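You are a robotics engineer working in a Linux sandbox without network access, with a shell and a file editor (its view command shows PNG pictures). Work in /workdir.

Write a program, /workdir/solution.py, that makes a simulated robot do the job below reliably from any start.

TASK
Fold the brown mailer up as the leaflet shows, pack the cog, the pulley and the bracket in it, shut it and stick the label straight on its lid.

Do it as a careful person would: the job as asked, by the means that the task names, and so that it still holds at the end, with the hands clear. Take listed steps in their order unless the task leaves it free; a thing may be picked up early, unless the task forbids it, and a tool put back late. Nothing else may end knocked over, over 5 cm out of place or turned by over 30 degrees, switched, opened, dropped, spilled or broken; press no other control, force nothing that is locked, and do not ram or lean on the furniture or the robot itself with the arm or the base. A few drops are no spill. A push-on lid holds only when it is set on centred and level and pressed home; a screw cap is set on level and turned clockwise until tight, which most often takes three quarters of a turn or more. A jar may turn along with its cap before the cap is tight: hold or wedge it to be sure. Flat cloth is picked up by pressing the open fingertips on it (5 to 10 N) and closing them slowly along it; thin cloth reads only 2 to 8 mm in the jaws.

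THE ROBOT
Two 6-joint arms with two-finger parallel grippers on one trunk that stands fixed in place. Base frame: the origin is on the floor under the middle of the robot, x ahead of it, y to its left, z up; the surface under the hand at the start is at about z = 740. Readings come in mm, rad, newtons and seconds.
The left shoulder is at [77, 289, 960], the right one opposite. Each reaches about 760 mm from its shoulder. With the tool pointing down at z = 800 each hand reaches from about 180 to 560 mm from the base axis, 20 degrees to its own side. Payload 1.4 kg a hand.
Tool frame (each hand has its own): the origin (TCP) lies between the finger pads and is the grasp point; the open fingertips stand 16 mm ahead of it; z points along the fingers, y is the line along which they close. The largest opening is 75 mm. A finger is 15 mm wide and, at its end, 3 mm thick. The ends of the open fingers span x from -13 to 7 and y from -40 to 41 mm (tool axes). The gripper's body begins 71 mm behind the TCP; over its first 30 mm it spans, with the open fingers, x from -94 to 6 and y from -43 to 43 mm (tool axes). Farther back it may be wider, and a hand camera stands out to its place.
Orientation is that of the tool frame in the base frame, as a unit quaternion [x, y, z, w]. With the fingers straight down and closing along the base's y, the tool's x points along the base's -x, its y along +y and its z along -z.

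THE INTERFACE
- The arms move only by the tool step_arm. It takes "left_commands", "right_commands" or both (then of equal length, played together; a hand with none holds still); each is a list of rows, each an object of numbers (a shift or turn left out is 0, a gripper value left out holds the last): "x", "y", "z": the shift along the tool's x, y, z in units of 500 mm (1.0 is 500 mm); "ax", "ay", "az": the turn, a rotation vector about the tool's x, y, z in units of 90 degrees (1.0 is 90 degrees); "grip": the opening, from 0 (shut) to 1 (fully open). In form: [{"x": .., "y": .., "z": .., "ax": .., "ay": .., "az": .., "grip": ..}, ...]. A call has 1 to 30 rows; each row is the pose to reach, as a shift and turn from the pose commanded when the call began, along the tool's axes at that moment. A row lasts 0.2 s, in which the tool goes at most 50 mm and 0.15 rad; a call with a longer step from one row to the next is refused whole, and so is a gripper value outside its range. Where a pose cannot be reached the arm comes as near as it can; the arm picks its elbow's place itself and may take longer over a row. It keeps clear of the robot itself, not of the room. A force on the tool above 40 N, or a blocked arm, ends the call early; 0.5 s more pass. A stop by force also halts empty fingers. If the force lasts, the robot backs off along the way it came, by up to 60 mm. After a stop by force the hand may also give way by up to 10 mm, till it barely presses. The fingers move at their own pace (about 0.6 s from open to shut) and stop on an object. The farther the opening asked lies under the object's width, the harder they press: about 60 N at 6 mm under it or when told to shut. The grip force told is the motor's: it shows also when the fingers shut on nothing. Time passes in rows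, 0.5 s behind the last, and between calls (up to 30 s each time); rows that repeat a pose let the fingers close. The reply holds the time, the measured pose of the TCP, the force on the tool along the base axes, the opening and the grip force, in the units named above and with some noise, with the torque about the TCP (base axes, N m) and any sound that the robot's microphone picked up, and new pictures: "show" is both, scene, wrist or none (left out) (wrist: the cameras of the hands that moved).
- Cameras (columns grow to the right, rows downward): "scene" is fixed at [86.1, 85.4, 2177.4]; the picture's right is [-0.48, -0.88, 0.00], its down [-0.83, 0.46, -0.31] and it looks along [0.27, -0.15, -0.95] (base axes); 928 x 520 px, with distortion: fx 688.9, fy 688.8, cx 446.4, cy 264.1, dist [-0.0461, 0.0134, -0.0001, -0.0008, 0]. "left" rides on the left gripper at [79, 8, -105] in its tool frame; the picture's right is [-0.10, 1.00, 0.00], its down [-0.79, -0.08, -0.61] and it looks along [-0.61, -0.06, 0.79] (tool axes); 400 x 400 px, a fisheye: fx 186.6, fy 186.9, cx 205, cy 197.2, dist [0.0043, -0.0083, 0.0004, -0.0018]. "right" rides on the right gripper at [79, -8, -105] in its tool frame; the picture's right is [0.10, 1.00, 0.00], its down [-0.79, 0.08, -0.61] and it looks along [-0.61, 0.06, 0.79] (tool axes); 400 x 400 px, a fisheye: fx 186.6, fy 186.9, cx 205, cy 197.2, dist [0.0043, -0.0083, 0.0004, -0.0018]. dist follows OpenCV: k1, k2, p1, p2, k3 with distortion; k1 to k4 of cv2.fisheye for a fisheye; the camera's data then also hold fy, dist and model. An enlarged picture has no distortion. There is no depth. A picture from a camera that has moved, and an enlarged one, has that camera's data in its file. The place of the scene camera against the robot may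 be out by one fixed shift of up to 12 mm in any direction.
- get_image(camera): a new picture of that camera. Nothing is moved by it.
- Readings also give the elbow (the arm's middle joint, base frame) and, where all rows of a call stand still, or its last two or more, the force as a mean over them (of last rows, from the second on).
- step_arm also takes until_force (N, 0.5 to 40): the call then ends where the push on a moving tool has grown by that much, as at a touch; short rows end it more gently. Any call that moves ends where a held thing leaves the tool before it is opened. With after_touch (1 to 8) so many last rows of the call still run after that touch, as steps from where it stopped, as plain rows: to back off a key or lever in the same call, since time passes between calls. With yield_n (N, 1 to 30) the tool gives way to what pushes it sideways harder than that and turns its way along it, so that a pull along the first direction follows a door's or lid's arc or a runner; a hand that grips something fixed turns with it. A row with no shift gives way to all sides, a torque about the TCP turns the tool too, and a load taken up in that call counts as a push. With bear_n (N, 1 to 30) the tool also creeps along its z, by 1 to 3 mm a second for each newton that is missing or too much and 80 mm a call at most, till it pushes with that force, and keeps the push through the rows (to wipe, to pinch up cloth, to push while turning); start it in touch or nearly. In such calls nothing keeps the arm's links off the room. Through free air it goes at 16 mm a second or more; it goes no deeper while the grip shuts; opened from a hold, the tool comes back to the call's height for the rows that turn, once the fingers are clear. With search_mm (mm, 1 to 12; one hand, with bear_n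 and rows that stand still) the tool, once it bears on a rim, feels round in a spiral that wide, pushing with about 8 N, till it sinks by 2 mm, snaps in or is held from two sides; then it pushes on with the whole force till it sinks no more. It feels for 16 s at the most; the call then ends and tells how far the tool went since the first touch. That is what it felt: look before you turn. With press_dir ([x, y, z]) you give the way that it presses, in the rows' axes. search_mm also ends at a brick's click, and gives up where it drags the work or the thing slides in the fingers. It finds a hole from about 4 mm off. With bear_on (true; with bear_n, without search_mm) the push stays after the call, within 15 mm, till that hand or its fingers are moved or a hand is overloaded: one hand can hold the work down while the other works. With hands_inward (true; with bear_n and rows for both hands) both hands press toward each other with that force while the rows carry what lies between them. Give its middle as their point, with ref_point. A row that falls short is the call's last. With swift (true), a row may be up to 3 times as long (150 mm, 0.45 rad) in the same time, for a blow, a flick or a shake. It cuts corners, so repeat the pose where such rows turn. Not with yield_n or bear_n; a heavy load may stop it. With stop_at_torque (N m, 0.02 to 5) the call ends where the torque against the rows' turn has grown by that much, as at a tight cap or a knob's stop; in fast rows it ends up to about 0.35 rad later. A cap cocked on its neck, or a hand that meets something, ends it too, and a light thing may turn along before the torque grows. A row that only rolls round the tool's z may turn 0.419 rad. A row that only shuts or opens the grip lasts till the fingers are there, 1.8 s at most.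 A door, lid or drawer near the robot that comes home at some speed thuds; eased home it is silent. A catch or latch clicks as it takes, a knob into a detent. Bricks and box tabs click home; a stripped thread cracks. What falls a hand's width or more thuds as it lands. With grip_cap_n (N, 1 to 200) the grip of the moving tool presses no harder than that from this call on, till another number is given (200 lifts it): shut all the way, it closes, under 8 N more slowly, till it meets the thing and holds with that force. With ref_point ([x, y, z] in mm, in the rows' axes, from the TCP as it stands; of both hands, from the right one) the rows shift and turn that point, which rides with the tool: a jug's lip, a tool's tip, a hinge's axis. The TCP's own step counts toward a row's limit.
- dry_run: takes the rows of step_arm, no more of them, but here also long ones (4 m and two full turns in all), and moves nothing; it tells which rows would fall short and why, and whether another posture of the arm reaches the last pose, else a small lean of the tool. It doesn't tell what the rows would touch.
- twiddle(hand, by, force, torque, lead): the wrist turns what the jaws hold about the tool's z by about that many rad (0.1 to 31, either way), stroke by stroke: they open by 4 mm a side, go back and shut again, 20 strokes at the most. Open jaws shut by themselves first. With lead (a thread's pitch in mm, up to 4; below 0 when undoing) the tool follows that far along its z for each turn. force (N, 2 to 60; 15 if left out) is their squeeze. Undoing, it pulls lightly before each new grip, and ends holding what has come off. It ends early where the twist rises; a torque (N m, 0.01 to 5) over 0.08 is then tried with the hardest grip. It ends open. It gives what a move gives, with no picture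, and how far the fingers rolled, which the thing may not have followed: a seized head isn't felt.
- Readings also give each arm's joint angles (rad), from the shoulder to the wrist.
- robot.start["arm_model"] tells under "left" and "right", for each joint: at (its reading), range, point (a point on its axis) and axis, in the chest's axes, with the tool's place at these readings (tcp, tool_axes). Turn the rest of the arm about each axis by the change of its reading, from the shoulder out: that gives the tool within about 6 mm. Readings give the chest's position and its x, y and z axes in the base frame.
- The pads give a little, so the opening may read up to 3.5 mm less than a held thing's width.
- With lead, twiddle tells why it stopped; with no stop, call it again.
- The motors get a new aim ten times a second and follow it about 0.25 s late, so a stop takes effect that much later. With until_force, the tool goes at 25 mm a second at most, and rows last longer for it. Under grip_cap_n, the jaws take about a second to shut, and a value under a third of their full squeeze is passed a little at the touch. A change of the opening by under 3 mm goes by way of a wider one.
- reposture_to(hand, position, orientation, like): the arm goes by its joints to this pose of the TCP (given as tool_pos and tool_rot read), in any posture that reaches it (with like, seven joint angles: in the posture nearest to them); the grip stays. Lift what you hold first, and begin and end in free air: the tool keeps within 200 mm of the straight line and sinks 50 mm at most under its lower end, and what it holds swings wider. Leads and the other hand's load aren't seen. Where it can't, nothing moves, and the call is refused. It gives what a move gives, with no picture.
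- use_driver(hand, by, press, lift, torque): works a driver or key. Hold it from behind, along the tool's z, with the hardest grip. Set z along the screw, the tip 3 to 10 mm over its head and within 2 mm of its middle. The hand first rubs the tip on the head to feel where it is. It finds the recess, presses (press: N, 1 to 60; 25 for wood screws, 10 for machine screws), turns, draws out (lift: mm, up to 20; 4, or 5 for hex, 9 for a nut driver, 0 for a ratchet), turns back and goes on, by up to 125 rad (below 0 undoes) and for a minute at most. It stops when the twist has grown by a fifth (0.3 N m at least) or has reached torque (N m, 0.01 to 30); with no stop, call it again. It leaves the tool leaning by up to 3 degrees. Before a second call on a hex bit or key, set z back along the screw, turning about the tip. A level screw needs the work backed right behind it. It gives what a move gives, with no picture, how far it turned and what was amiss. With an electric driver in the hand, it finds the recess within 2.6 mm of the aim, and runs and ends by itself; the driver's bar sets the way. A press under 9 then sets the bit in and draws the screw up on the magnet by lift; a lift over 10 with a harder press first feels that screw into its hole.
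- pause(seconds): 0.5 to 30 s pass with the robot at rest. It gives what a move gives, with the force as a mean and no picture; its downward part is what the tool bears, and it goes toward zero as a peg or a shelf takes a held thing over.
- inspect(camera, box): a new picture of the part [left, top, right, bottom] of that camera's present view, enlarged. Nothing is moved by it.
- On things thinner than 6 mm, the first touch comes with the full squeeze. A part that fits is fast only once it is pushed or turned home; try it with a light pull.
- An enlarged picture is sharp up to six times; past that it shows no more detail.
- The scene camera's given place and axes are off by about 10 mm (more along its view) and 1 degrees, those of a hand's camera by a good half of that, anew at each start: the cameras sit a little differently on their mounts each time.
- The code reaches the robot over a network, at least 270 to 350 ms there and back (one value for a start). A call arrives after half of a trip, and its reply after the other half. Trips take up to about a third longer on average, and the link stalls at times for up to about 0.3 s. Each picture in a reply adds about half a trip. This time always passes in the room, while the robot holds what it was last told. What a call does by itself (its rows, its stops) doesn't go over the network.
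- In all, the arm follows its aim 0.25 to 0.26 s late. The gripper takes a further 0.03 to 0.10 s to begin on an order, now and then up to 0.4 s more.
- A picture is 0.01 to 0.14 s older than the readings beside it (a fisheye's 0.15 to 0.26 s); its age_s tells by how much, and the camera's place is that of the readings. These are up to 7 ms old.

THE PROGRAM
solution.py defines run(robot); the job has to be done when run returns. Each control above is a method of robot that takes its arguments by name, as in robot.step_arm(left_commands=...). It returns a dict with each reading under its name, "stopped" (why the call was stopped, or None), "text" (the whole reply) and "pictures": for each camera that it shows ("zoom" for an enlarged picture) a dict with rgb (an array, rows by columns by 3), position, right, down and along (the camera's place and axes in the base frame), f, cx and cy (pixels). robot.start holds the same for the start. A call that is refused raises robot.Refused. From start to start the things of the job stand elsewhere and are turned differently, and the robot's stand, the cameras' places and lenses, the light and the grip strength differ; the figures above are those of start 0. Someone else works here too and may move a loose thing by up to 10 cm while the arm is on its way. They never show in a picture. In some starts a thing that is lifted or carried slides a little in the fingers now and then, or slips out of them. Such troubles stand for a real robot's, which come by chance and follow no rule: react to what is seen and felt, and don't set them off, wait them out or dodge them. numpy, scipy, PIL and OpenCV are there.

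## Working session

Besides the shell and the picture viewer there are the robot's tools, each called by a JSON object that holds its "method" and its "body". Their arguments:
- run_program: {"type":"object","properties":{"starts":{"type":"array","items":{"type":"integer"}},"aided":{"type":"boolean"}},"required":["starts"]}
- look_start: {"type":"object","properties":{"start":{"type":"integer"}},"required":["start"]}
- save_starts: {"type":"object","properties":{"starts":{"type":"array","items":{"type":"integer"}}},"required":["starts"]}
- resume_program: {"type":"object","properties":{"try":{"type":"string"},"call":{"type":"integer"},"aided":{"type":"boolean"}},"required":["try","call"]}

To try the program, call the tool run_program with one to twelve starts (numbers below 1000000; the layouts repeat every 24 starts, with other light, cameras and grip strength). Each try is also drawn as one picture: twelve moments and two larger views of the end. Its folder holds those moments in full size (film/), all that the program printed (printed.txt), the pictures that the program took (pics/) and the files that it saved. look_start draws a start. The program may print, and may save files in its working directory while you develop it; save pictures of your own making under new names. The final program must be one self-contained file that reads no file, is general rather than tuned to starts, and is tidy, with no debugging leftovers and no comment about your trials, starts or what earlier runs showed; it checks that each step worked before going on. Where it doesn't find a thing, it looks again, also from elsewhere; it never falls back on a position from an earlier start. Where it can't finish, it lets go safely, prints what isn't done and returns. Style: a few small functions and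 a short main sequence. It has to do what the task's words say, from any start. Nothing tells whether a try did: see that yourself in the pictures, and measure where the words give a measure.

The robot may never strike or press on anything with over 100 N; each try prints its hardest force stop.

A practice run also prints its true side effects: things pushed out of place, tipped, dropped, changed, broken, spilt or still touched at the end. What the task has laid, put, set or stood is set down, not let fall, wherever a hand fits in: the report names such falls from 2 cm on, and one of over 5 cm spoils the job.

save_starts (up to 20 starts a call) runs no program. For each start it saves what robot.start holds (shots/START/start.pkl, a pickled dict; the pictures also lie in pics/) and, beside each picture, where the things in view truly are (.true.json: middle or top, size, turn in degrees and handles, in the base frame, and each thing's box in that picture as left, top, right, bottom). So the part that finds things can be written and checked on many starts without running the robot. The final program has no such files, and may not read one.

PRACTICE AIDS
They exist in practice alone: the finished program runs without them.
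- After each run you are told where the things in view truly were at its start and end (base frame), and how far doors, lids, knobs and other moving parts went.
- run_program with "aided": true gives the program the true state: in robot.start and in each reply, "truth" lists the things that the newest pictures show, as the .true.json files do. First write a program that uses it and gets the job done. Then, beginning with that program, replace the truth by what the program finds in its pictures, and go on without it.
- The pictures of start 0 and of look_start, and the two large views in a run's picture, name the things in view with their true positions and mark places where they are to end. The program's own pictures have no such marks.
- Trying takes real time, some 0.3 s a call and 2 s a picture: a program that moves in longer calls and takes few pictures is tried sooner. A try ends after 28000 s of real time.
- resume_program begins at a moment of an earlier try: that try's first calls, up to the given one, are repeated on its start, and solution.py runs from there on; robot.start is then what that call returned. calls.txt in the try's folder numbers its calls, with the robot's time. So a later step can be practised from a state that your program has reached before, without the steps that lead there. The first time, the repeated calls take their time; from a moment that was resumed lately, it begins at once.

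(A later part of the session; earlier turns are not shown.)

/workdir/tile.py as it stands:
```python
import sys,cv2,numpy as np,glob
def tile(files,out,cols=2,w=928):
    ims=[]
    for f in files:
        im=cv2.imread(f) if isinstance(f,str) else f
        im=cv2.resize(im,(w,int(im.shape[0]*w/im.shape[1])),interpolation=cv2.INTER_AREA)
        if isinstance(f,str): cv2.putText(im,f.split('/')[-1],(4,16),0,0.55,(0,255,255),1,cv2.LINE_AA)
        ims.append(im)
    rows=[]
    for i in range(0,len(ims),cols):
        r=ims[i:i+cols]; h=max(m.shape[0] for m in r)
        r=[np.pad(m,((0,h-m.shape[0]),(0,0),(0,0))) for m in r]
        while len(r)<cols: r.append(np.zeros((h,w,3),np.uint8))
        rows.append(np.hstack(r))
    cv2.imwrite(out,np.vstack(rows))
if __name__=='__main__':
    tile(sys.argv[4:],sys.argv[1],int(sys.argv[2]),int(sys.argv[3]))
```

View /workdir/v/a.jpg

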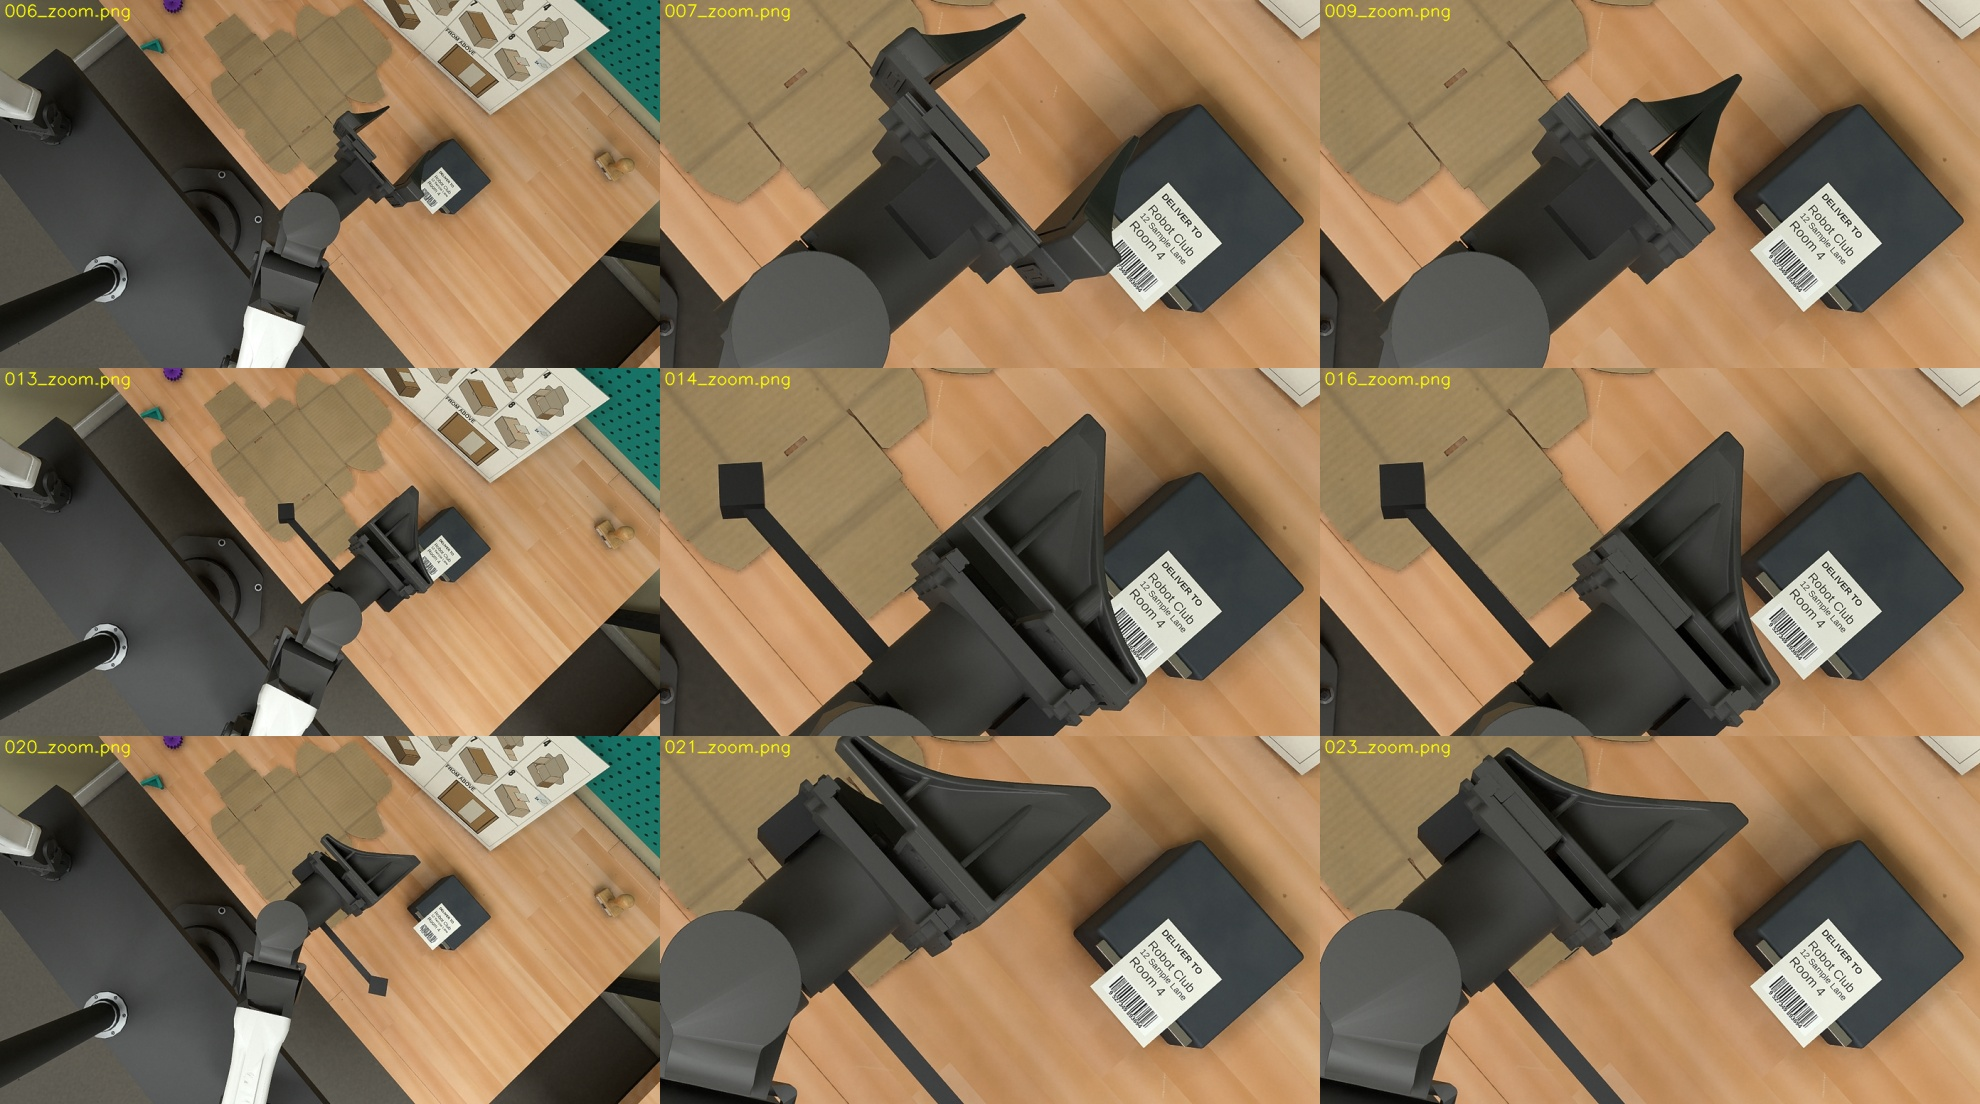

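```bash
cd /workdir; cat > t3.py <<'E'
import cv2,json,numpy as np,pickle
from scipy.spatial.transform import Rotation as Rot
out=pickle.load(open('runs/005_start16/out.pkl','rb'))
def proj(c,P):
    d=P-np.array(c['position']); z=d@c['along']
    return np.stack([c['cx']+c['f']*(d@c['right'])/z,c['cy']+c['f']*(d@c['down'])/z],-1).astype(np.float32)
def rect(c,O,U,V,ur,vr,s,gam=1):
    u,v=np.meshgrid(np.arange(ur[0],ur[1],1/s),np.arange(vr[0],vr[1],1/s))
    m=proj(c,O+u[...,None]*U+v[...,None]*V)
    im=cv2.remap(c['rgb'][...,::-1].copy(),m,None,cv2.INTER_CUBIC)
    return (255*(im/255)**gam).astype(np.uint8)
def grid(im,ur,vr,s,st=10):
    g=im.copy()
    for u in range(ur[0],ur[1],st):
        cv2.line(g,(int((u-ur[0])*s),0),(int((u-ur[0])*s),9999),(255,255,0),1)
    for v in range(vr[0],vr[1],st):
        cv2.line(g,(0,int((v-vr[0])*s)),(9999,int((v-vr[0])*s)),(255,255,0),1)
    im=cv2.addWeighted(im,.8,g,.2,0)
    for u in range(ur[0],ur[1],2*st): cv2.putText(im,str(u),(int((u-ur[0])*s),12),0,.4,(255,255,255))
    for v in range(vr[0],vr[1],2*st): cv2.putText(im,str(v),(0,int((v-vr[0])*s)),0,.4,(255,255,255))
    return im
if __name__=='__main__':
    ims=[]
    for t,r in out:
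        if t=='pose': p=np.array(r['right_tool_pos']);R=Rot.from_quat(r['right_tool_rot']).as_matrix();print(p,r['right_joint angles'],r['right_opening'])
        if t=='tips':
            c=r['pictures']['zoom']
            side=abs(R[2,1])>.5
            ur=(-120,100) if side else (-100,120); vr=(-160,40)
            ims.append(grid(rect(c,p,R[:,0 if side else 1],R[:,2],ur,vr,4,.6),ur,vr,4))
    cv2.imwrite('v/a.jpg',np.vstack([np.hstack(ims[:2]),np.hstack([ims[3],ims[5]])]))
    # blank
    ur=(-260,260);vr=(-140,300);s=3.5
    acc=0;w=1e-6
    a=np.radians(-92);U=np.array([np.cos(a),np.sin(a),0]);V=np.array([-U[1],U[0],0])
    for i in range(3,15):
        c=json.load(open(f'runs/004_start16/pics/{i:03d}_zoom.json'));c['rgb']=cv2.imread(f'runs/004_start16/pics/{i:03d}_zoom.png')[...,::-1]
        im=rect(c,np.array([458,58,743.]),U,V,ur,vr,s); m=cv2.erode((im.sum(-1)>0).astype(np.uint8),np.ones((5,5)))[...,None]
        acc=acc+im*m.astype(float);w=w+m
    cv2.imwrite('v/blank_raw.png',(acc/w).astype(np.uint8))
    cv2.imwrite('v/b.jpg',grid((acc/w).astype(np.uint8),ur,vr,s))
E
python3 t3.py; cat > t4.py <<'E'
import json,numpy as np,collections
D=collections.defaultdict(list)
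for s in range(24):
    T={}
    for c in ['scene','right','left']:
        for t in json.load(open(f'shots/{s}/pics/000_{c}.true.json'))['things']: T[t['name']]=t
    m=T['brown mailer'];a=np.radians(m['yaw']);R=np.array([[np.cos(a),-np.sin(a),0],[np.sin(a),np.cos(a),0],[0,0,1]])
    for n,t in T.items():
        if 'pivot' in t:
            f=lambda p:(np.array(p)-m['centre'])@R
            D[n].append(np.r_[f(t['centre']),f(t['pivot']),np.array(t['axis'])@R,f(t['handles'][0]) if 'handles' in t else [0,0,0],t['shut_open'],t['now']])
np.set_printoptions(precision=1,suppress=True,linewidth=200)
for n in sorted(D): print(n[13:].ljust(18),len(D[n]),np.mean(D[n],0), np.abs(np.array(D[n])[:,-1]).max())
E
python3 t4.py
```

```text
[ 481.1 -149.  1198.9] [0.532, -0.187, 0.0, 1.902, -0.143, 2.1, -0.005] 75.0
[ 481.3 -149.9 1198.3] [0.532, -0.187, 0.0, 1.904, -0.143, 2.101, -0.005] 0.0
[ 480.8 -149.2 1199.3] [0.398, -0.267, 0.0, 2.136, -0.297, 1.97, 1.567] 75.0
[ 480.8 -149.6 1199.8] [0.398, -0.269, 0.0, 2.138, -0.298, 1.972, 1.567] 0.0
[ 479.5 -150.7 1199.1] [0.653, -0.101, 0.0, 2.007, -0.337, 2.222, -1.574] 75.0
[ 480.3 -150.6 1199.8] [0.651, -0.099, 0.0, 2.004, -0.335, 2.22, -1.573] 0.0
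back wall          19 [ 0.2 85.7 -0.1  0.1 51.4 -0.1  1.  -0.   0.   0.   0.   0.  90.   0.   0. ] 0.0
front wall         16 [ -0.2 -85.3   0.   -0.2 -51.6   0.   -1.    0.    0.    0.    0.    0.   90.    0.    0. ] 0.0
left back ear      12 [-112.3   84.2    0.   -89.5   86.5    0.     0.     1.     0.  -129.1   80.5    0.    90.     0.     0. ] 0.0
left front ear     15 [-112.8  -84.     0.   -90.1  -86.2    0.     0.     1.     0.  -129.4  -80.1    0.    90.     0.     0. ] 0.0
left inner wall    14 [-201.1    0.1    0.  -168.     0.2    0.     0.     1.     0.  -227.     0.2    0.    90.     0.     0. ] 0.0
left lid wing      11 [-106.7  168.9    0.   -81.9  167.8    0.     0.     1.     0.  -132.8  178.2    0.    90.     0.     0. ] 0.0
left outer wall    16 [-127.3    0.2    0.   -93.2   -0.     0.     0.     1.     0.     0.     0.     0.    90.     0.     0. ] 0.0
left wall top      15 [-164.8    0.2    0.  -161.3    0.1    0.     0.     1.     0.     0.     0.     0.    90.     0.     0. ] 0.0
lid                14 [  0.3 169.3   0.    0.1 119.4  -0.1   1.   -0.    0.    0.    0.    0.   90.    0.    0. ] 0.0
right back ear     17 [112.7  83.9   0.   89.9  86.3  -0.1  -0.   -1.    0.  129.5  80.    0.   90.    0.    0. ] 0.0
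right front ear    19 [112.5 -84.1   0.   89.9 -86.4   0.   -0.   -1.    0.  129.4 -80.3   0.   90.    0.    0. ] 0.0
right inner wall   14 [201.1  -0.3   0.  168.1  -0.2  -0.1  -0.   -1.    0.  227.   -0.2   0.   90.    0.    0. ] 0.0
right lid wing     13 [107.  168.8   0.   82.2 167.5   0.   -0.   -1.    0.  133.  177.9   0.   90.    0.    0. ] 0.1
right outer wall   18 [127.5  -0.1  -0.1  93.3  -0.    0.   -0.   -1.    0.    0.    0.    0.   90.    0.    0. ] 0.0
right wall top     16 [164.8  -0.1  -0.1 161.3  -0.1  -0.1  -0.   -1.    0.    0.    0.    0.   90.    0.    0. ] 0.0
tuck flap          10 [  0.4 249.7   0.    0.4 219.2   0.    1.   -0.    0.    0.2 272.1   0.   90.    0.    0. ] 0.0Traceback (most recent call last):
  File "/workdir/t3.py", line 37, in <module>
    c=json.load(open(f'runs/004_start16/pics/{i:03d}_zoom.json'));c['rgb']=cv2.imread(f'runs/004_start16/pics/{i:03d}_zoom.png')[...,::-1]
                ~~~~^^^^^^^^^^^^^^^^^^^^^^^^^^^^^^^^^^^^^^^^^^^^
FileNotFoundError: [Errno 2] No such file or directory: 'runs/004_start16/pics/007_zoom.json'
```

View /workdir/v/a.jpg

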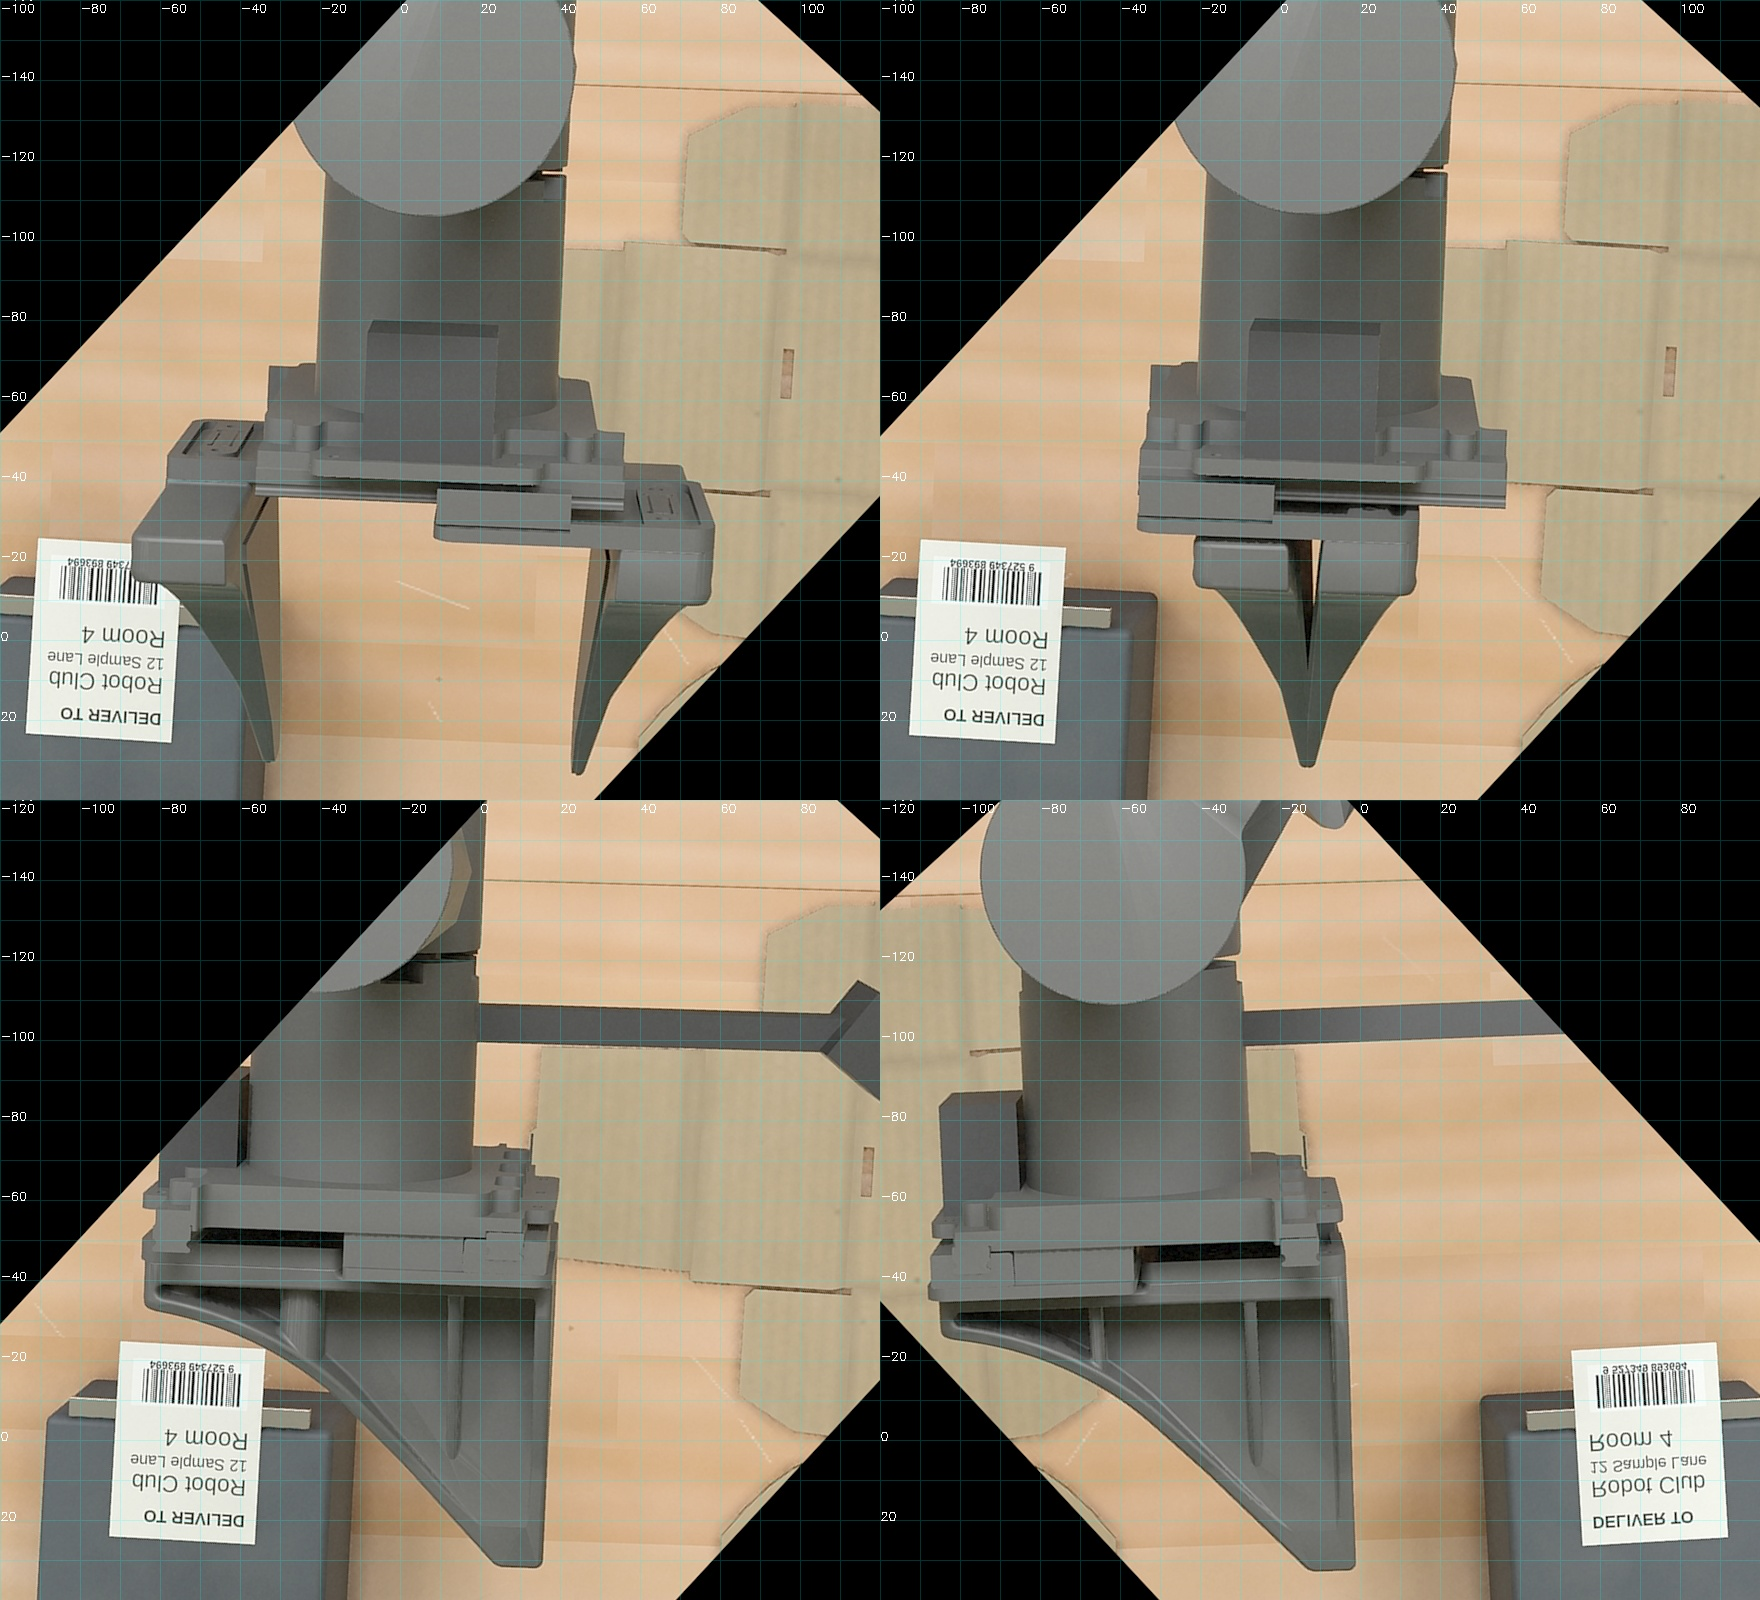

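View /workdir/v/b.jpg

```text
The path /workdir/v/b.jpg does not exist. Please provide a valid path.
```

```bash
cd /workdir; sed -i "s|for i in range(3,15):|import glob\n    for i in [int(f.split('/')[-1][:3]) for f in sorted(glob.glob('runs/004_start16/pics/*zoom.json'))][:12]:|" t3.py; python3 t3.py >/dev/null
```

```text
(no output)
```

View /workdir/v/b.jpg

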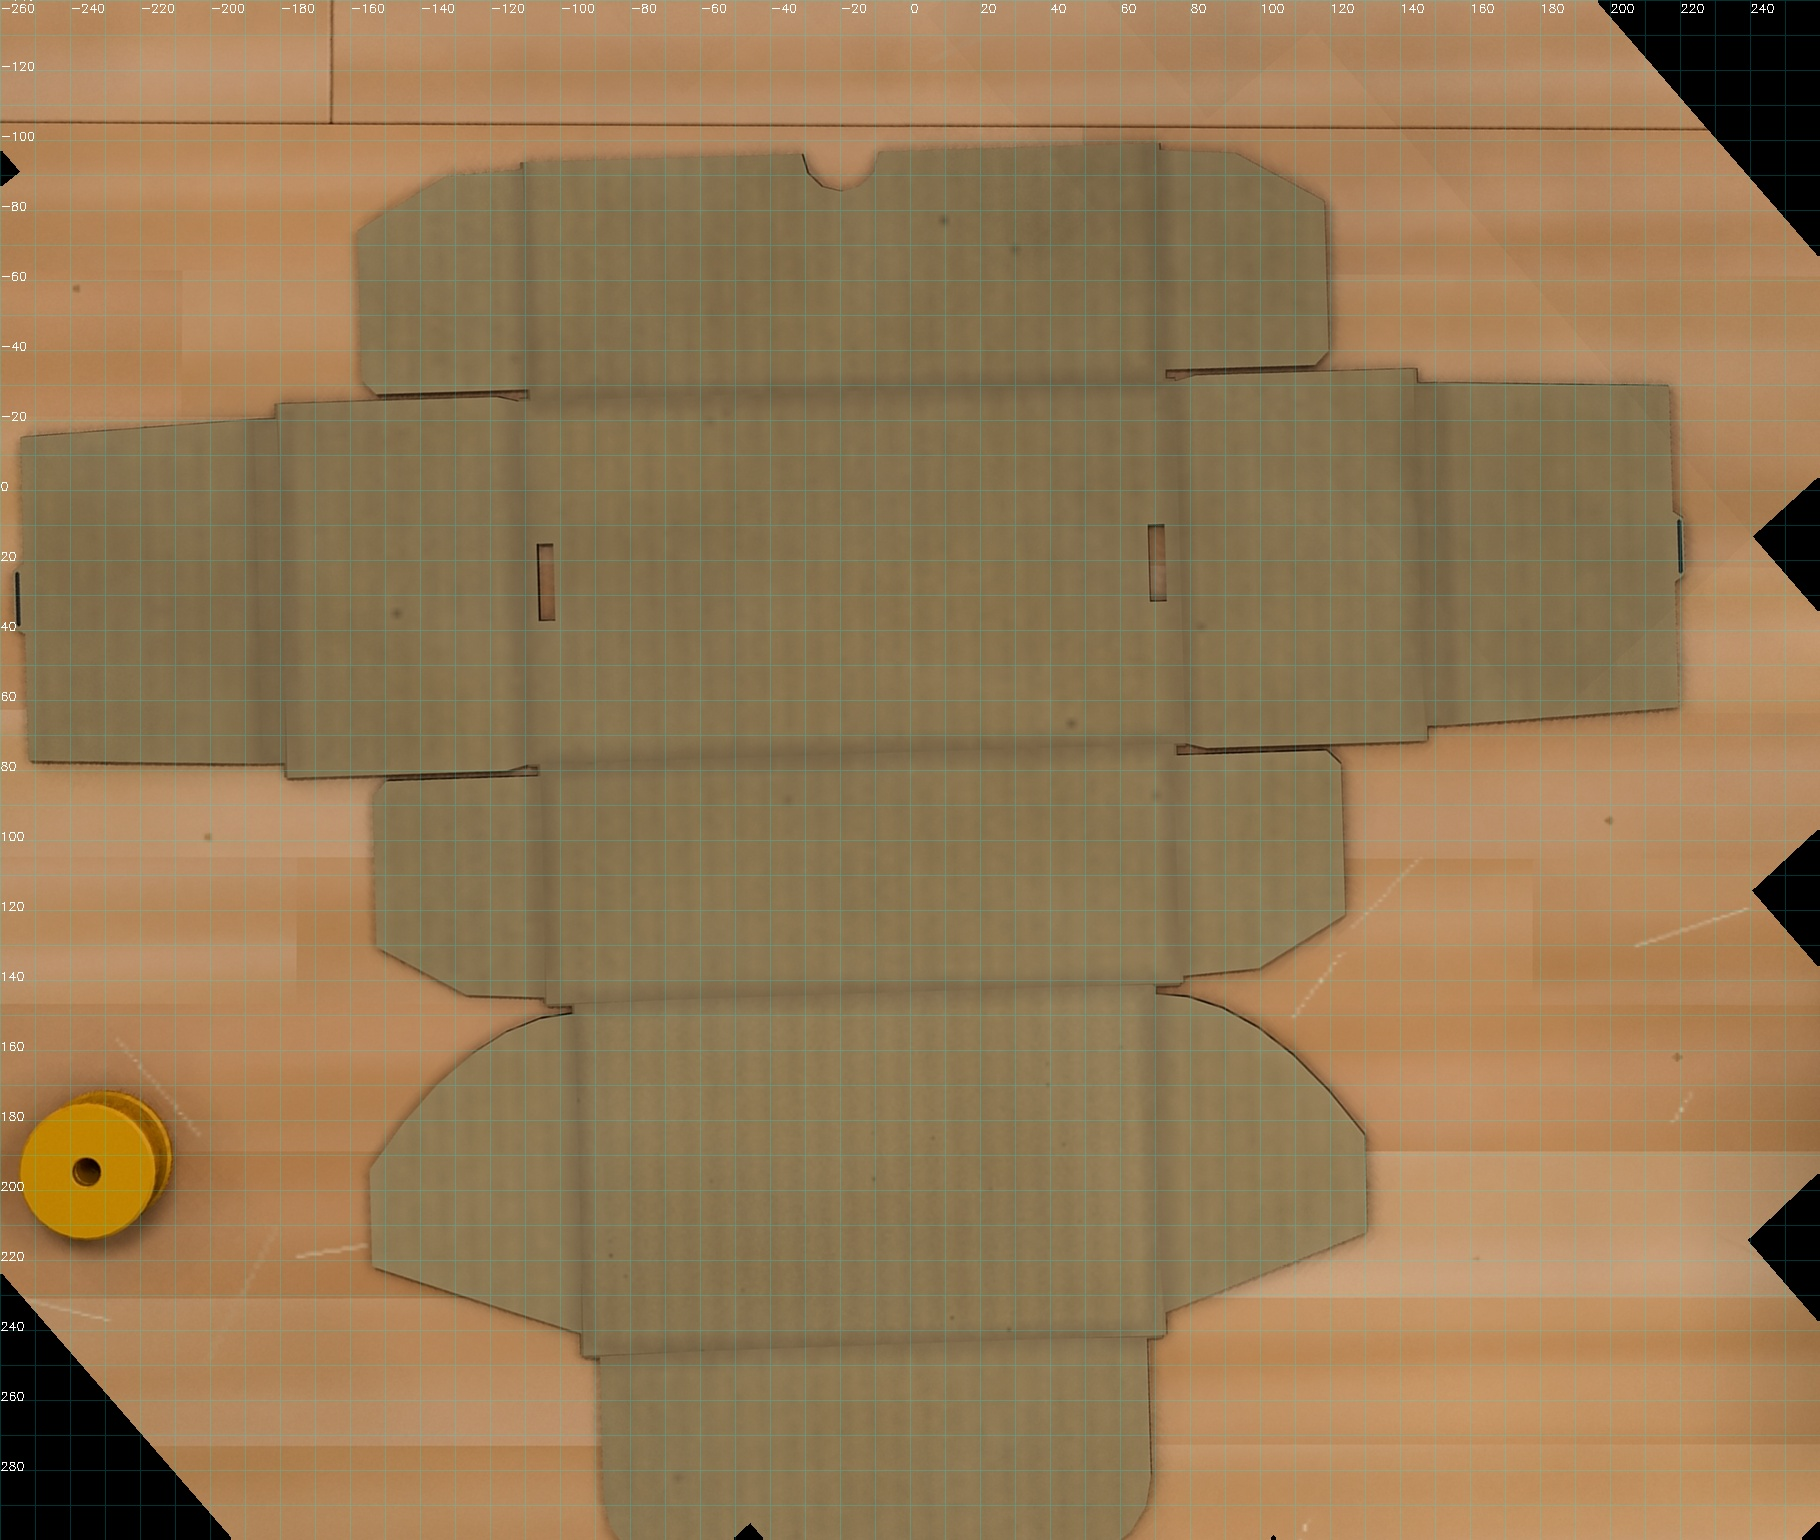

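```bash
cd /workdir; cat > t5.py <<'E'
import numpy as np,pickle
np.set_printoptions(precision=2,suppress=True,linewidth=200)
c=np.array([851.5,572.5]);a=np.radians(-1.78);R=np.array([[np.cos(a),-np.sin(a)],[np.sin(a),np.cos(a)]])
P=[(841,190),(862,186),(874,172),(878,152),(1160,142),(1161,150),(1238,153),(1325,201),(1329,352),(1316,365),(1166,370),(1177,380),(1196,375),(1417,369),(1417,381),(1668,385),(1672,512),(1683,517),(1685,576),(1675,581),(1678,707),(1428,727),(1428,741),(1177,754),(1327,750),(1341,762),(1345,914),(1260,968),(1184,976),(1184,985),(1157,986),(1157,993),(1188,996),(1223,1007),(1259,1027),(1294,1054),(1329,1090),(1365,1135),(1368,1231),(1166,1312),(1166,1337),(1147,1338),(1151,1470),(1147,1503),(1125,1538),(1148,525),(1166,600)]
print([tuple(map(float,np.round(p,1))) for p in (np.array(P)-c)@R/3.535])
from scipy.spatial.transform import Rotation as Rot
for s in (0,1,2):
  st=pickle.load(open(f'shots/{s}/start.pkl','rb'))
  for h in ('left','right'):
    m=st['arm_model'][h]; q0=np.array([0,0,0,np.pi/2,np.pi/2,np.pi/2,0])
    Rr=np.eye(3);t=np.zeros(3);o=[]
    for i in range(7):
        if i==2: continue
        ax=np.array(m['axis'][i]);p=np.array(m['point'][i])
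        o.append(np.r_[Rr@p+t,Rr@ax])
        Q=Rot.from_rotvec(ax/np.linalg.norm(ax)*(q0[i]-m['at'][i])).as_matrix()
        t=t+Rr@(p-Q@p);Rr=Rr@Q
    if s==0: print(np.array(o))
    print(h,Rr@m['tcp']+t,(Rr@np.array(m['tool_axes']).T).ravel(),st['chest position'])
E
python3 t5.py
```

```text
[(0.4, -108.2), (6.4, -109.2), (9.9, -113.0), (11.2, -118.7), (91.0, -119.0), (91.2, -116.7), (113.0, -115.2), (137.1, -100.9), (137.0, -58.2), (133.2, -54.6), (90.7, -54.5), (93.7, -51.6), (99.1, -52.8), (161.7, -52.6), (161.6, -49.2), (232.5, -45.8), (232.5, -9.9), (235.6, -8.4), (235.6, 8.3), (232.8, 9.6), (232.5, 45.3), (161.6, 48.8), (161.5, 52.7), (90.4, 54.2), (132.9, 54.4), (136.7, 57.9), (136.5, 100.9), (112.0, 115.4), (90.5, 117.0), (90.4, 119.6), (82.7, 119.6), (82.7, 121.6), (91.4, 122.7), (101.2, 126.1), (111.2, 132.1), (120.9, 140.0), (130.5, 150.5), (140.2, 163.6), (140.3, 190.7), (82.4, 211.9), (82.2, 218.9), (76.8, 219.0), (76.8, 256.4), (75.4, 265.7), (68.8, 275.4), (84.3, -10.8), (88.7, 10.5)]
[[ 60.   300.   -40.9    0.     0.    -1.  ]
 [ 80.   299.97   0.     0.     1.     0.  ]
 [ 80.05 299.96 264.01   0.     1.     0.  ]
 [324.98 299.95 324.03   0.     1.     0.  ]
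 [364.49 299.98 250.     1.    -0.     0.  ]
 [325.02 300.01 214.73  -0.    -0.     1.  ]]
left [280.98 299.97  83.71] [-1.  0.  0.  0.  1.  0. -0.  0. -1.] [0.0, -0.0, 960.0]
[[  60.   -300.    -40.9     0.      0.      1.  ]
 [  80.06 -299.98   -0.      0.      1.      0.  ]
 [  79.94 -299.97  263.97    0.      1.      0.  ]
 [ 324.99 -299.99  323.96    0.      1.     -0.  ]
 [ 364.54 -300.01  250.02   -1.      0.     -0.  ]
 [ 325.03 -300.08  214.66    0.      0.     -1.  ]]
right [ 280.95 -300.06   83.71] [-1.  0.  0.  0.  1.  0. -0.  0. -1.] [0.0, -0.0, 960.0]
left [281.03 299.96  83.67] [-1.  0.  0.  0.  1. -0. -0. -0. -1.] [-0.1, 0.1, 960.2]
right [ 280.94 -300.01   83.69] [-1. -0.  0. -0.  1. -0. -0. -0. -1.] [-0.1, 0.1, 960.2]
left [281.   299.97  83.68] [-1. -0.  0. -0.  1. -0. -0. -0. -1.] [-0.1, -0.0, 960.1]
right [ 280.99 -299.99   83.66] [-1.  0. -0.  0.  1.  0.  0.  0. -1.] [-0.1, -0.0, 960.1]
```

```bash
mkdir -p /workdir/dev; cd /workdir/dev; cat > kin.py <<'E'
import numpy as np
from scipy.spatial.transform import Rotation as Rot

# ---------------------------------------------------------------- geometry
HANDS = ('left', 'right')
SIDE = {'left': 1.0, 'right': -1.0}
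EX, EY, EZ = np.eye(3)
TIP = np.array([0.0, 0.0, 16.0])            # middle of the shut fingertips, tool frame


def vec(*v):
    return np.array(v, float)


def unit(v):
    v = np.asarray(v, float)
    return v / np.linalg.norm(v, axis=-1, keepdims=True)


def rotation(rotvec):
    return Rot.from_rotvec(rotvec).as_matrix()


def rotvec(R):
    return Rot.from_matrix(R).as_rotvec()


def turn(axis, degrees):
    return rotation(unit(axis) * np.radians(degrees))


def frame(R=np.eye(3), p=(0, 0, 0)):
    T = np.eye(4)
    T[:3, :3], T[:3, 3] = R, p
    return T


def inverse(T):
    return frame(T[:3, :3].T, -T[:3, :3].T @ T[:3, 3])


def apply(T, points):
    return np.asarray(points, float) @ T[:3, :3].T + T[:3, 3]


def about(point, axis, degrees):
    R = turn(axis, degrees)
    return frame(R, point - R @ point)


def nudge(six):
    return frame(rotation(six[3:6]), six[:3])


def blend(A, B, t):
    R = A[:3, :3] @ rotation(t * rotvec(A[:3, :3].T @ B[:3, :3]))
    return frame(R, A[:3, 3] + t * (B[:3, 3] - A[:3, 3]))


def aim(z, x):
    """Tool axes with the fingers along z and the camera side as near to x as can be."""
    z = unit(z)
    x = unit(np.asarray(x, float) - z * np.dot(x, z))
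    return np.column_stack([x, np.cross(z, x), z])


def wrap(degrees, period=360.0):
    return (degrees + period / 2) % period - period / 2


# ---------------------------------------------------------------- arm kinematics
Q_REST = vec(0, 0, np.pi / 2, np.pi / 2, np.pi / 2, 0)
Q_LOW = vec(-2.583, -1.536, 0.035, -1.536, 0.035, -2.059)
Q_HIGH = vec(3.019, 2.059, 3.054, 1.536, 3.107, 2.059)


def chain(hand, q):
    """Frames of the six links and of the fingertips at joint angles q."""
    s = SIDE[hand]
    y = 300 * s
    joints = (((60, y, 919), -s * EZ), ((80, y, 960), EY), ((80, y, 1224), EY),
              ((325, y, 1284), EY), ((325, y, 1210), s * EX), ((325, y, 1175), s * EZ))
    T, points, axes = np.eye(4), [], []
    for (p, axis), angle in zip(joints, np.degrees(q - Q_REST)):
        points.append(apply(T, p))
        axes.append(T[:3, :3] @ axis)
        T = T @ about(vec(*p), axis, angle)
    tips = T @ frame(np.diag([-1.0, 1, -1]), (281, y, 1043.7 - TIP[2]))
    return np.array(points), np.array(axes), tips


def jacobian(points, axes, p):
    return np.vstack([np.cross(axes, p - points).T, axes.T])


def solve_arm(hand, T, q=None):
    """Joint angles that put the fingertips at T, and by how much (rad) they stay inside their ranges."""
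    if q is None:
        d = T[:3, 3] - 170 * T[:3, 2] - 44 * T[:3, 0] - vec(60, 300 * SIDE[hand], 0)
        q = vec(-SIDE[hand] * np.arctan2(d[1], d[0]), 0.6, 1.6, 0.8, np.pi / 2, 0)
    for _ in range(60):
        points, axes, now = chain(hand, q)
        error = np.r_[(T[:3, 3] - now[:3, 3]) / 300, rotvec(T[:3, :3] @ now[:3, :3].T)]
        if np.abs(error).max() < 1e-4:
            q[5] = wrap(q[5], 2 * np.pi)
            return q, min((q - Q_LOW).min(), (Q_HIGH - q).min(), q[2] - 0.3)
        J = jacobian(points, axes, now[:3, 3]) / vec(300, 300, 300, 1, 1, 1)[:, None]
        step = np.linalg.solve(J.T @ J + 1e-3 * np.eye(6), J.T @ error)
        q = q + step / max(1.0, np.abs(step).max() / 0.4)
    return q, -1.0
E
cat > ../solution.py <<'E'
import sys; sys.path.insert(0,'/workdir/dev')
from kin import *
import pickle
def run(robot):
    rng=np.random.default_rng(0)
    out=[]
    park={'left':[200,560,1000],'right':[200,-560,1000]}
    for h in HANDS: robot.reposture_to(hand=h,position=park[h],orientation=[0,1,0,0])
    out.append(('scene',robot.get_image(camera='scene')))
    out.append(('start',robot.start))
    out.append(('dry',robot.dry_run(left_commands=[{'x':.05},{'z':1.5}])))
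    c=[t for t in robot.start['truth'] if t['name']=='brown mailer'][0]['centre']
    for h in HANDS:
        n=0
        while n<30:
            R=rotation(np.r_[rng.normal(0,.4,2),0])@turn(EZ,rng.uniform(-140,140))@aim(-EZ,-EX)
            if R[2,2]>-.6: continue
            p=vec(c[0]+rng.uniform(-80,80),c[1]+rng.uniform(-150,150),740+rng.uniform(70,150))
            q,m=solve_arm(h,frame(R,p))
            if m<.12: continue
            n+=1
            tp=p-R@TIP
            try: r=robot.reposture_to(hand=h,position=tp.tolist(),orientation=Rot.from_matrix(R).as_quat().tolist(),like=np.insert(q,2,0).tolist())
            except robot.Refused as e: continue
            r=robot.step_arm(**{h+'_commands':[{'grip':float(n%2)}]*3},show='wrist')
            r['q']=q; r['cmd']=frame(R,p)
            out.append((h,r))
        out.append(('zoom',robot.inspect(camera=h,box=[120,120,290,290])))
        robot.step_arm(**{h+'_commands':[{'z':-.08},{'z':-.16}]})
        robot.reposture_to(hand=h,position=park[h],orientation=[0,1,0,0])
    pickle.dump(out,open('out.pkl','wb'))
E
```

```text
(no output)
```

{"method": "run_program", "body": {"starts": [14,23], "aided": true}}

```text
start 14: the program ran to its end; ended at 235 s after 130 calls; force stops 0; side effects: none; picture: runs/006_start14/film.png
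truly, at the start (base frame, mm): brown mailer middle [342.0, 29.0, 741.0], turned -108.0 degrees; cog middle [511.0, 156.0, 748.0], turned -55.0 degrees; brown mailer inside top [346.0, 28.0, 743.0], turned -108.0 degrees; pulley middle [432.0, 298.0, 748.0], turned 138.0 degrees; bracket middle [541.0, 264.0, 748.0], turned -125.0 degrees; label middle [510.0, -414.0, 815.0], turned -96.0 degrees; brown mailer right outer wall middle [302.0, -92.0, 741.0], turned to -0.0 degrees (shut 90.0, open 0.0); brown mailer right wall top middle [290.0, -127.0, 741.0], turned to -0.0 degrees (shut 90.0, open 0.0); brown mailer right inner wall middle [279.0, -162.0, 741.0], turned to -0.0 degrees (shut 90.0, open 0.0); brown mailer right back ear middle [387.0, -104.0, 741.0], turned to 0.0 degrees (shut 90.0, open 0.0); brown mailer right front ear middle [227.0, -51.0, 741.0], turned to -0.0 degrees (shut 90.0, open 0.0); brown mailer back wall middle [424.0, 2.0, 741.0], turned to -0.0 degrees (shut 90.0, open 0.0); brown mailer right lid wing middle [469.0, -126.0, 741.0], turned to 0.0 degrees (shut 90.0, open 0.0); brown mailer front wall middle [262.0, 56.0, 741.0], turned to 0.0 degrees (shut 90.0, open 0.0); brown mailer lid middle [503.0, -24.0, 741.0], turned to -0.0 degrees (shut 90.0, open 0.0); brown mailer left back ear middle [458.0, 110.0, 741.0], turned to 0.0 degrees (shut 90.0, open 0.0)
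truly, at the end (base frame, mm): brown mailer middle [342.0, 29.0, 741.0], turned -108.0 degrees; cog middle [511.0, 156.0, 748.0], turned -55.0 degrees; brown mailer inside top [346.0, 28.0, 743.0], turned -108.0 degrees; pulley middle [432.0, 298.0, 748.0], turned 138.0 degrees; bracket middle [541.0, 264.0, 748.0], turned -125.0 degrees; label middle [510.0, -414.0, 815.0], turned -96.0 degrees; label feeder middle [552.0, -419.0, 777.0], turned -96.0 degrees
truly, parts that move: brown mailer right outer wall turns from 90 (shut) to 0 (open) degrees: -0 at the start, -0 to -0 on the way, -0 at the end; brown mailer right wall top turns from 90 (shut) to 0 (open) degrees: -0 at the start, -0 to -0 on the way, -0 at the end; brown mailer right inner wall turns from 90 (shut) to 0 (open) degrees: -0 at the start, -0 to -0 on the way, -0 at the end; brown mailer right back ear turns from 90 (shut) to 0 (open) degrees: 0 at the start, 0 to 0 on the way, 0 at the end; brown mailer right front ear turns from 90 (shut) to 0 (open) degrees: -0 at the start, -0 to -0 on the way, -0 at the end; brown mailer back wall turns from 90 (shut) to 0 (open) degrees: -0 at the start, -0 to -0 on the way, -0 at the end; brown mailer right lid wing turns from 90 (shut) to 0 (open) degrees: 0 at the start, 0 to 0 on the way, 0 at the end; brown mailer front wall turns from 90 (shut) to 0 (open) degrees: 0 at the start, 0 to 0 on the way, 0 at the end

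start 23: the program ran to its end; ended at 241 s after 130 calls; force stops 0; side effects: none; picture: runs/006_start23/film.png
truly, at the start (base frame, mm): brown mailer middle [361.0, -120.0, 741.0], turned -79.0 degrees; cog middle [357.0, 314.0, 748.0], turned -80.0 degrees; brown mailer inside top [365.0, -120.0, 743.0], turned -79.0 degrees; pulley middle [433.0, 158.0, 748.0], turned 104.0 degrees; bracket middle [540.0, 93.0, 748.0], turned -122.0 degrees; label middle [369.0, -443.0, 815.0], turned -100.0 degrees; brown mailer right outer wall middle [385.0, -246.0, 741.0], turned to -0.0 degrees (shut 90.0, open 0.0); brown mailer right front ear middle [299.0, -247.0, 741.0], turned to -0.0 degrees (shut 90.0, open 0.0); brown mailer front wall middle [277.0, -136.0, 741.0], turned to 0.0 degrees (shut 90.0, open 0.0); brown mailer right wall top middle [392.0, -282.0, 741.0], turned to -0.0 degrees (shut 90.0, open 0.0); brown mailer right back ear middle [464.0, -215.0, 741.0], turned to 0.0 degrees (shut 90.0, open 0.0); brown mailer back wall middle [445.0, -104.0, 741.0], turned to -0.0 degrees (shut 90.0, open 0.0); brown mailer right inner wall middle [398.0, -318.0, 741.0], turned to -0.0 degrees (shut 90.0, open 0.0); brown mailer left front ear middle [257.0, -26.0, 741.0], turned to -0.0 degrees (shut 90.0, open 0.0); brown mailer left outer wall middle [337.0, 5.0, 741.0], turned to -0.0 degrees (shut 90.0, open 0.0); brown mailer right lid wing middle [547.0, -194.0, 741.0], turned to 0.0 degrees (shut 90.0, open 0.0)
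truly, at the end (base frame, mm): brown mailer middle [361.0, -120.0, 741.0], turned -79.0 degrees; cog middle [357.0, 314.0, 748.0], turned -80.0 degrees; brown mailer inside top [365.0, -120.0, 743.0], turned -79.0 degrees; pulley middle [433.0, 158.0, 748.0], turned 104.0 degrees; bracket middle [540.0, 93.0, 748.0], turned -122.0 degrees; label middle [369.0, -443.0, 815.0], turned -100.0 degrees; label feeder middle [412.0, -450.0, 777.0], turned -100.0 degrees; brown mailer right inner wall middle [398.0, -318.0, 741.0], turned to -0.0 degrees (shut 90.0, open 0.0); brown mailer right front ear middle [299.0, -247.0, 741.0], turned to -0.0 degrees (shut 90.0, open 0.0); brown mailer right wall top middle [392.0, -282.0, 741.0], turned to -0.0 degrees (shut 90.0, open 0.0); brown mailer right outer wall middle [385.0, -246.0, 741.0], turned to -0.0 degrees (shut 90.0, open 0.0)
truly, parts that move: brown mailer right outer wall turns from 90 (shut) to 0 (open) degrees: -0 at the start, -0 to -0 on the way, -0 at the end; brown mailer right front ear turns from 90 (shut) to 0 (open) degrees: -0 at the start, -0 to -0 on the way, -0 at the end; brown mailer front wall turns from 90 (shut) to 0 (open) degrees: 0 at the start, 0 to 0 on the way, 0 at the end; brown mailer right wall top turns from 90 (shut) to 0 (open) degrees: -0 at the start, -0 to -0 on the way, -0 at the end; brown mailer right back ear turns from 90 (shut) to 0 (open) degrees: 0 at the start, 0 to 0 on the way, 0 at the end; brown mailer back wall turns from 90 (shut) to 0 (open) degrees: -0 at the start, -0 to -0 on the way, -0 at the end; brown mailer right inner wall turns from 90 (shut) to 0 (open) degrees: -0 at the start, -0 to -0 on the way, -0 at the end; brown mailer left front ear turns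 from 90 (shut) to 0 (open) degrees: -0 at the start, -0 to -0 on the way, -0 at the end
```

```bash
cd /workdir; cat > t6.py <<'E'
import sys; sys.path.insert(0,'/workdir/dev')
from kin import *
import pickle,cv2
from tile import tile
np.set_printoptions(precision=3,suppress=True,linewidth=200)
out=pickle.load(open('runs/006_start14/out.pkl','rb'))
print(out[2][1]['text'])
ims=[]
E=[]
for k,(h,r) in enumerate(out):
    if h in HANDS:
        q=np.delete(r[h+'_joint angles'],2)
        T=chain(h,q)[2]; M=frame(Rot.from_quat(r[h+'_tool_rot']).as_matrix(),r[h+'_tool_pos'])@frame(p=TIP)
        E.append(np.r_[M[:3,3]-T[:3,3],np.degrees(rotvec(M[:3,:3]@T[:3,:3].T)),M[:3,3]-r['cmd'][:3,3],q-r['q'],r[h+'_ft_force']])
        if k<12: ims.append(r['pictures'][h]['rgb'][...,::-1])
    if h=='zoom' and len(ims)<10: ims.append(r['pictures'][h]['rgb'][...,::-1]);print({k:(v if k!='rgb' else v.shape) for k,v in r['pictures']['zoom'].items()})
print(np.mean(E,0));print(np.std(E,0))
print(out[3][1]['text'])
tile(ims,'v/a.jpg',5,400)
E
python3 t6.py
```

```text
left hand would fall short: row 2 (row 2: joint 2 at its end (1 is at the shoulder); short by 101.0 mm and 0.0 rad; no clear posture reaches the last pose from here)
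{'position': array([132.4,  67.3, 919.8]), 'right': array([-0.186,  0.983,  0.009]), 'down': array([0.293, 0.047, 0.955]), 'along': array([ 0.938,  0.18 , -0.297]), 'f': 370.8, 'cx': 199.8, 'cy': 178.6, 'age_s': 0.185, 'rgb': (400, 400, 3)}
[-0.     0.02   0.002 -0.002  0.004  0.005 -0.242 -0.023 -0.312  0.     0.     0.001 -0.001 -0.    -0.001 -0.108 -0.045 -0.01 ]
[0.269 0.221 0.291 0.066 0.066 0.062 0.548 0.695 1.316 0.002 0.004 0.004 0.004 0.002 0.002 0.591 0.536 0.419]
time: 7.8
left_tool_pos: [264.2, 121.5, 898.4]
left_tool_rot: [0.9, 0.435, 0.031, -0.011]
left_ft_force: [-0.1, 0.4, -0.4]
left_mean force: [0.38, -0.17, -0.17]
left_ft_torque: [-0.05, 0.01, -0.01]
left_opening: 75.0
left_gripper_force: 0.1
left_joint angles: [0.918, 0.084, 0.0, 2.082, 0.984, 1.637, -1.323]
left_elbow: [85.8, 266.9, 1222.9]
right_tool_pos: [200.4, -560.6, 999.2]
right_tool_rot: [-0.001, 1.0, -0.003, -0.001]
right_ft_force: [0.3, 0.5, -0.5]
right_mean force: [0.09, 0.19, -0.13]
right_ft_torque: [-0.04, 0.01, -0.03]
right_opening: 75.0
right_gripper_force: 0.0
right_joint angles: [-0.953, 0.18, 0.0, 1.553, 1.405, 1.574, -0.955]
right_elbow: [99.0, -355.0, 1219.9]
left joints allow a turn about the tool's z of: [0.698, -3.665]
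chest position: [-0.2, 0.2, 960.0]
chest axes: [[1.0, 0.0, 0.0], [0.0, 1.0, 0.0], [0.0, 0.0, 1.0]]
```

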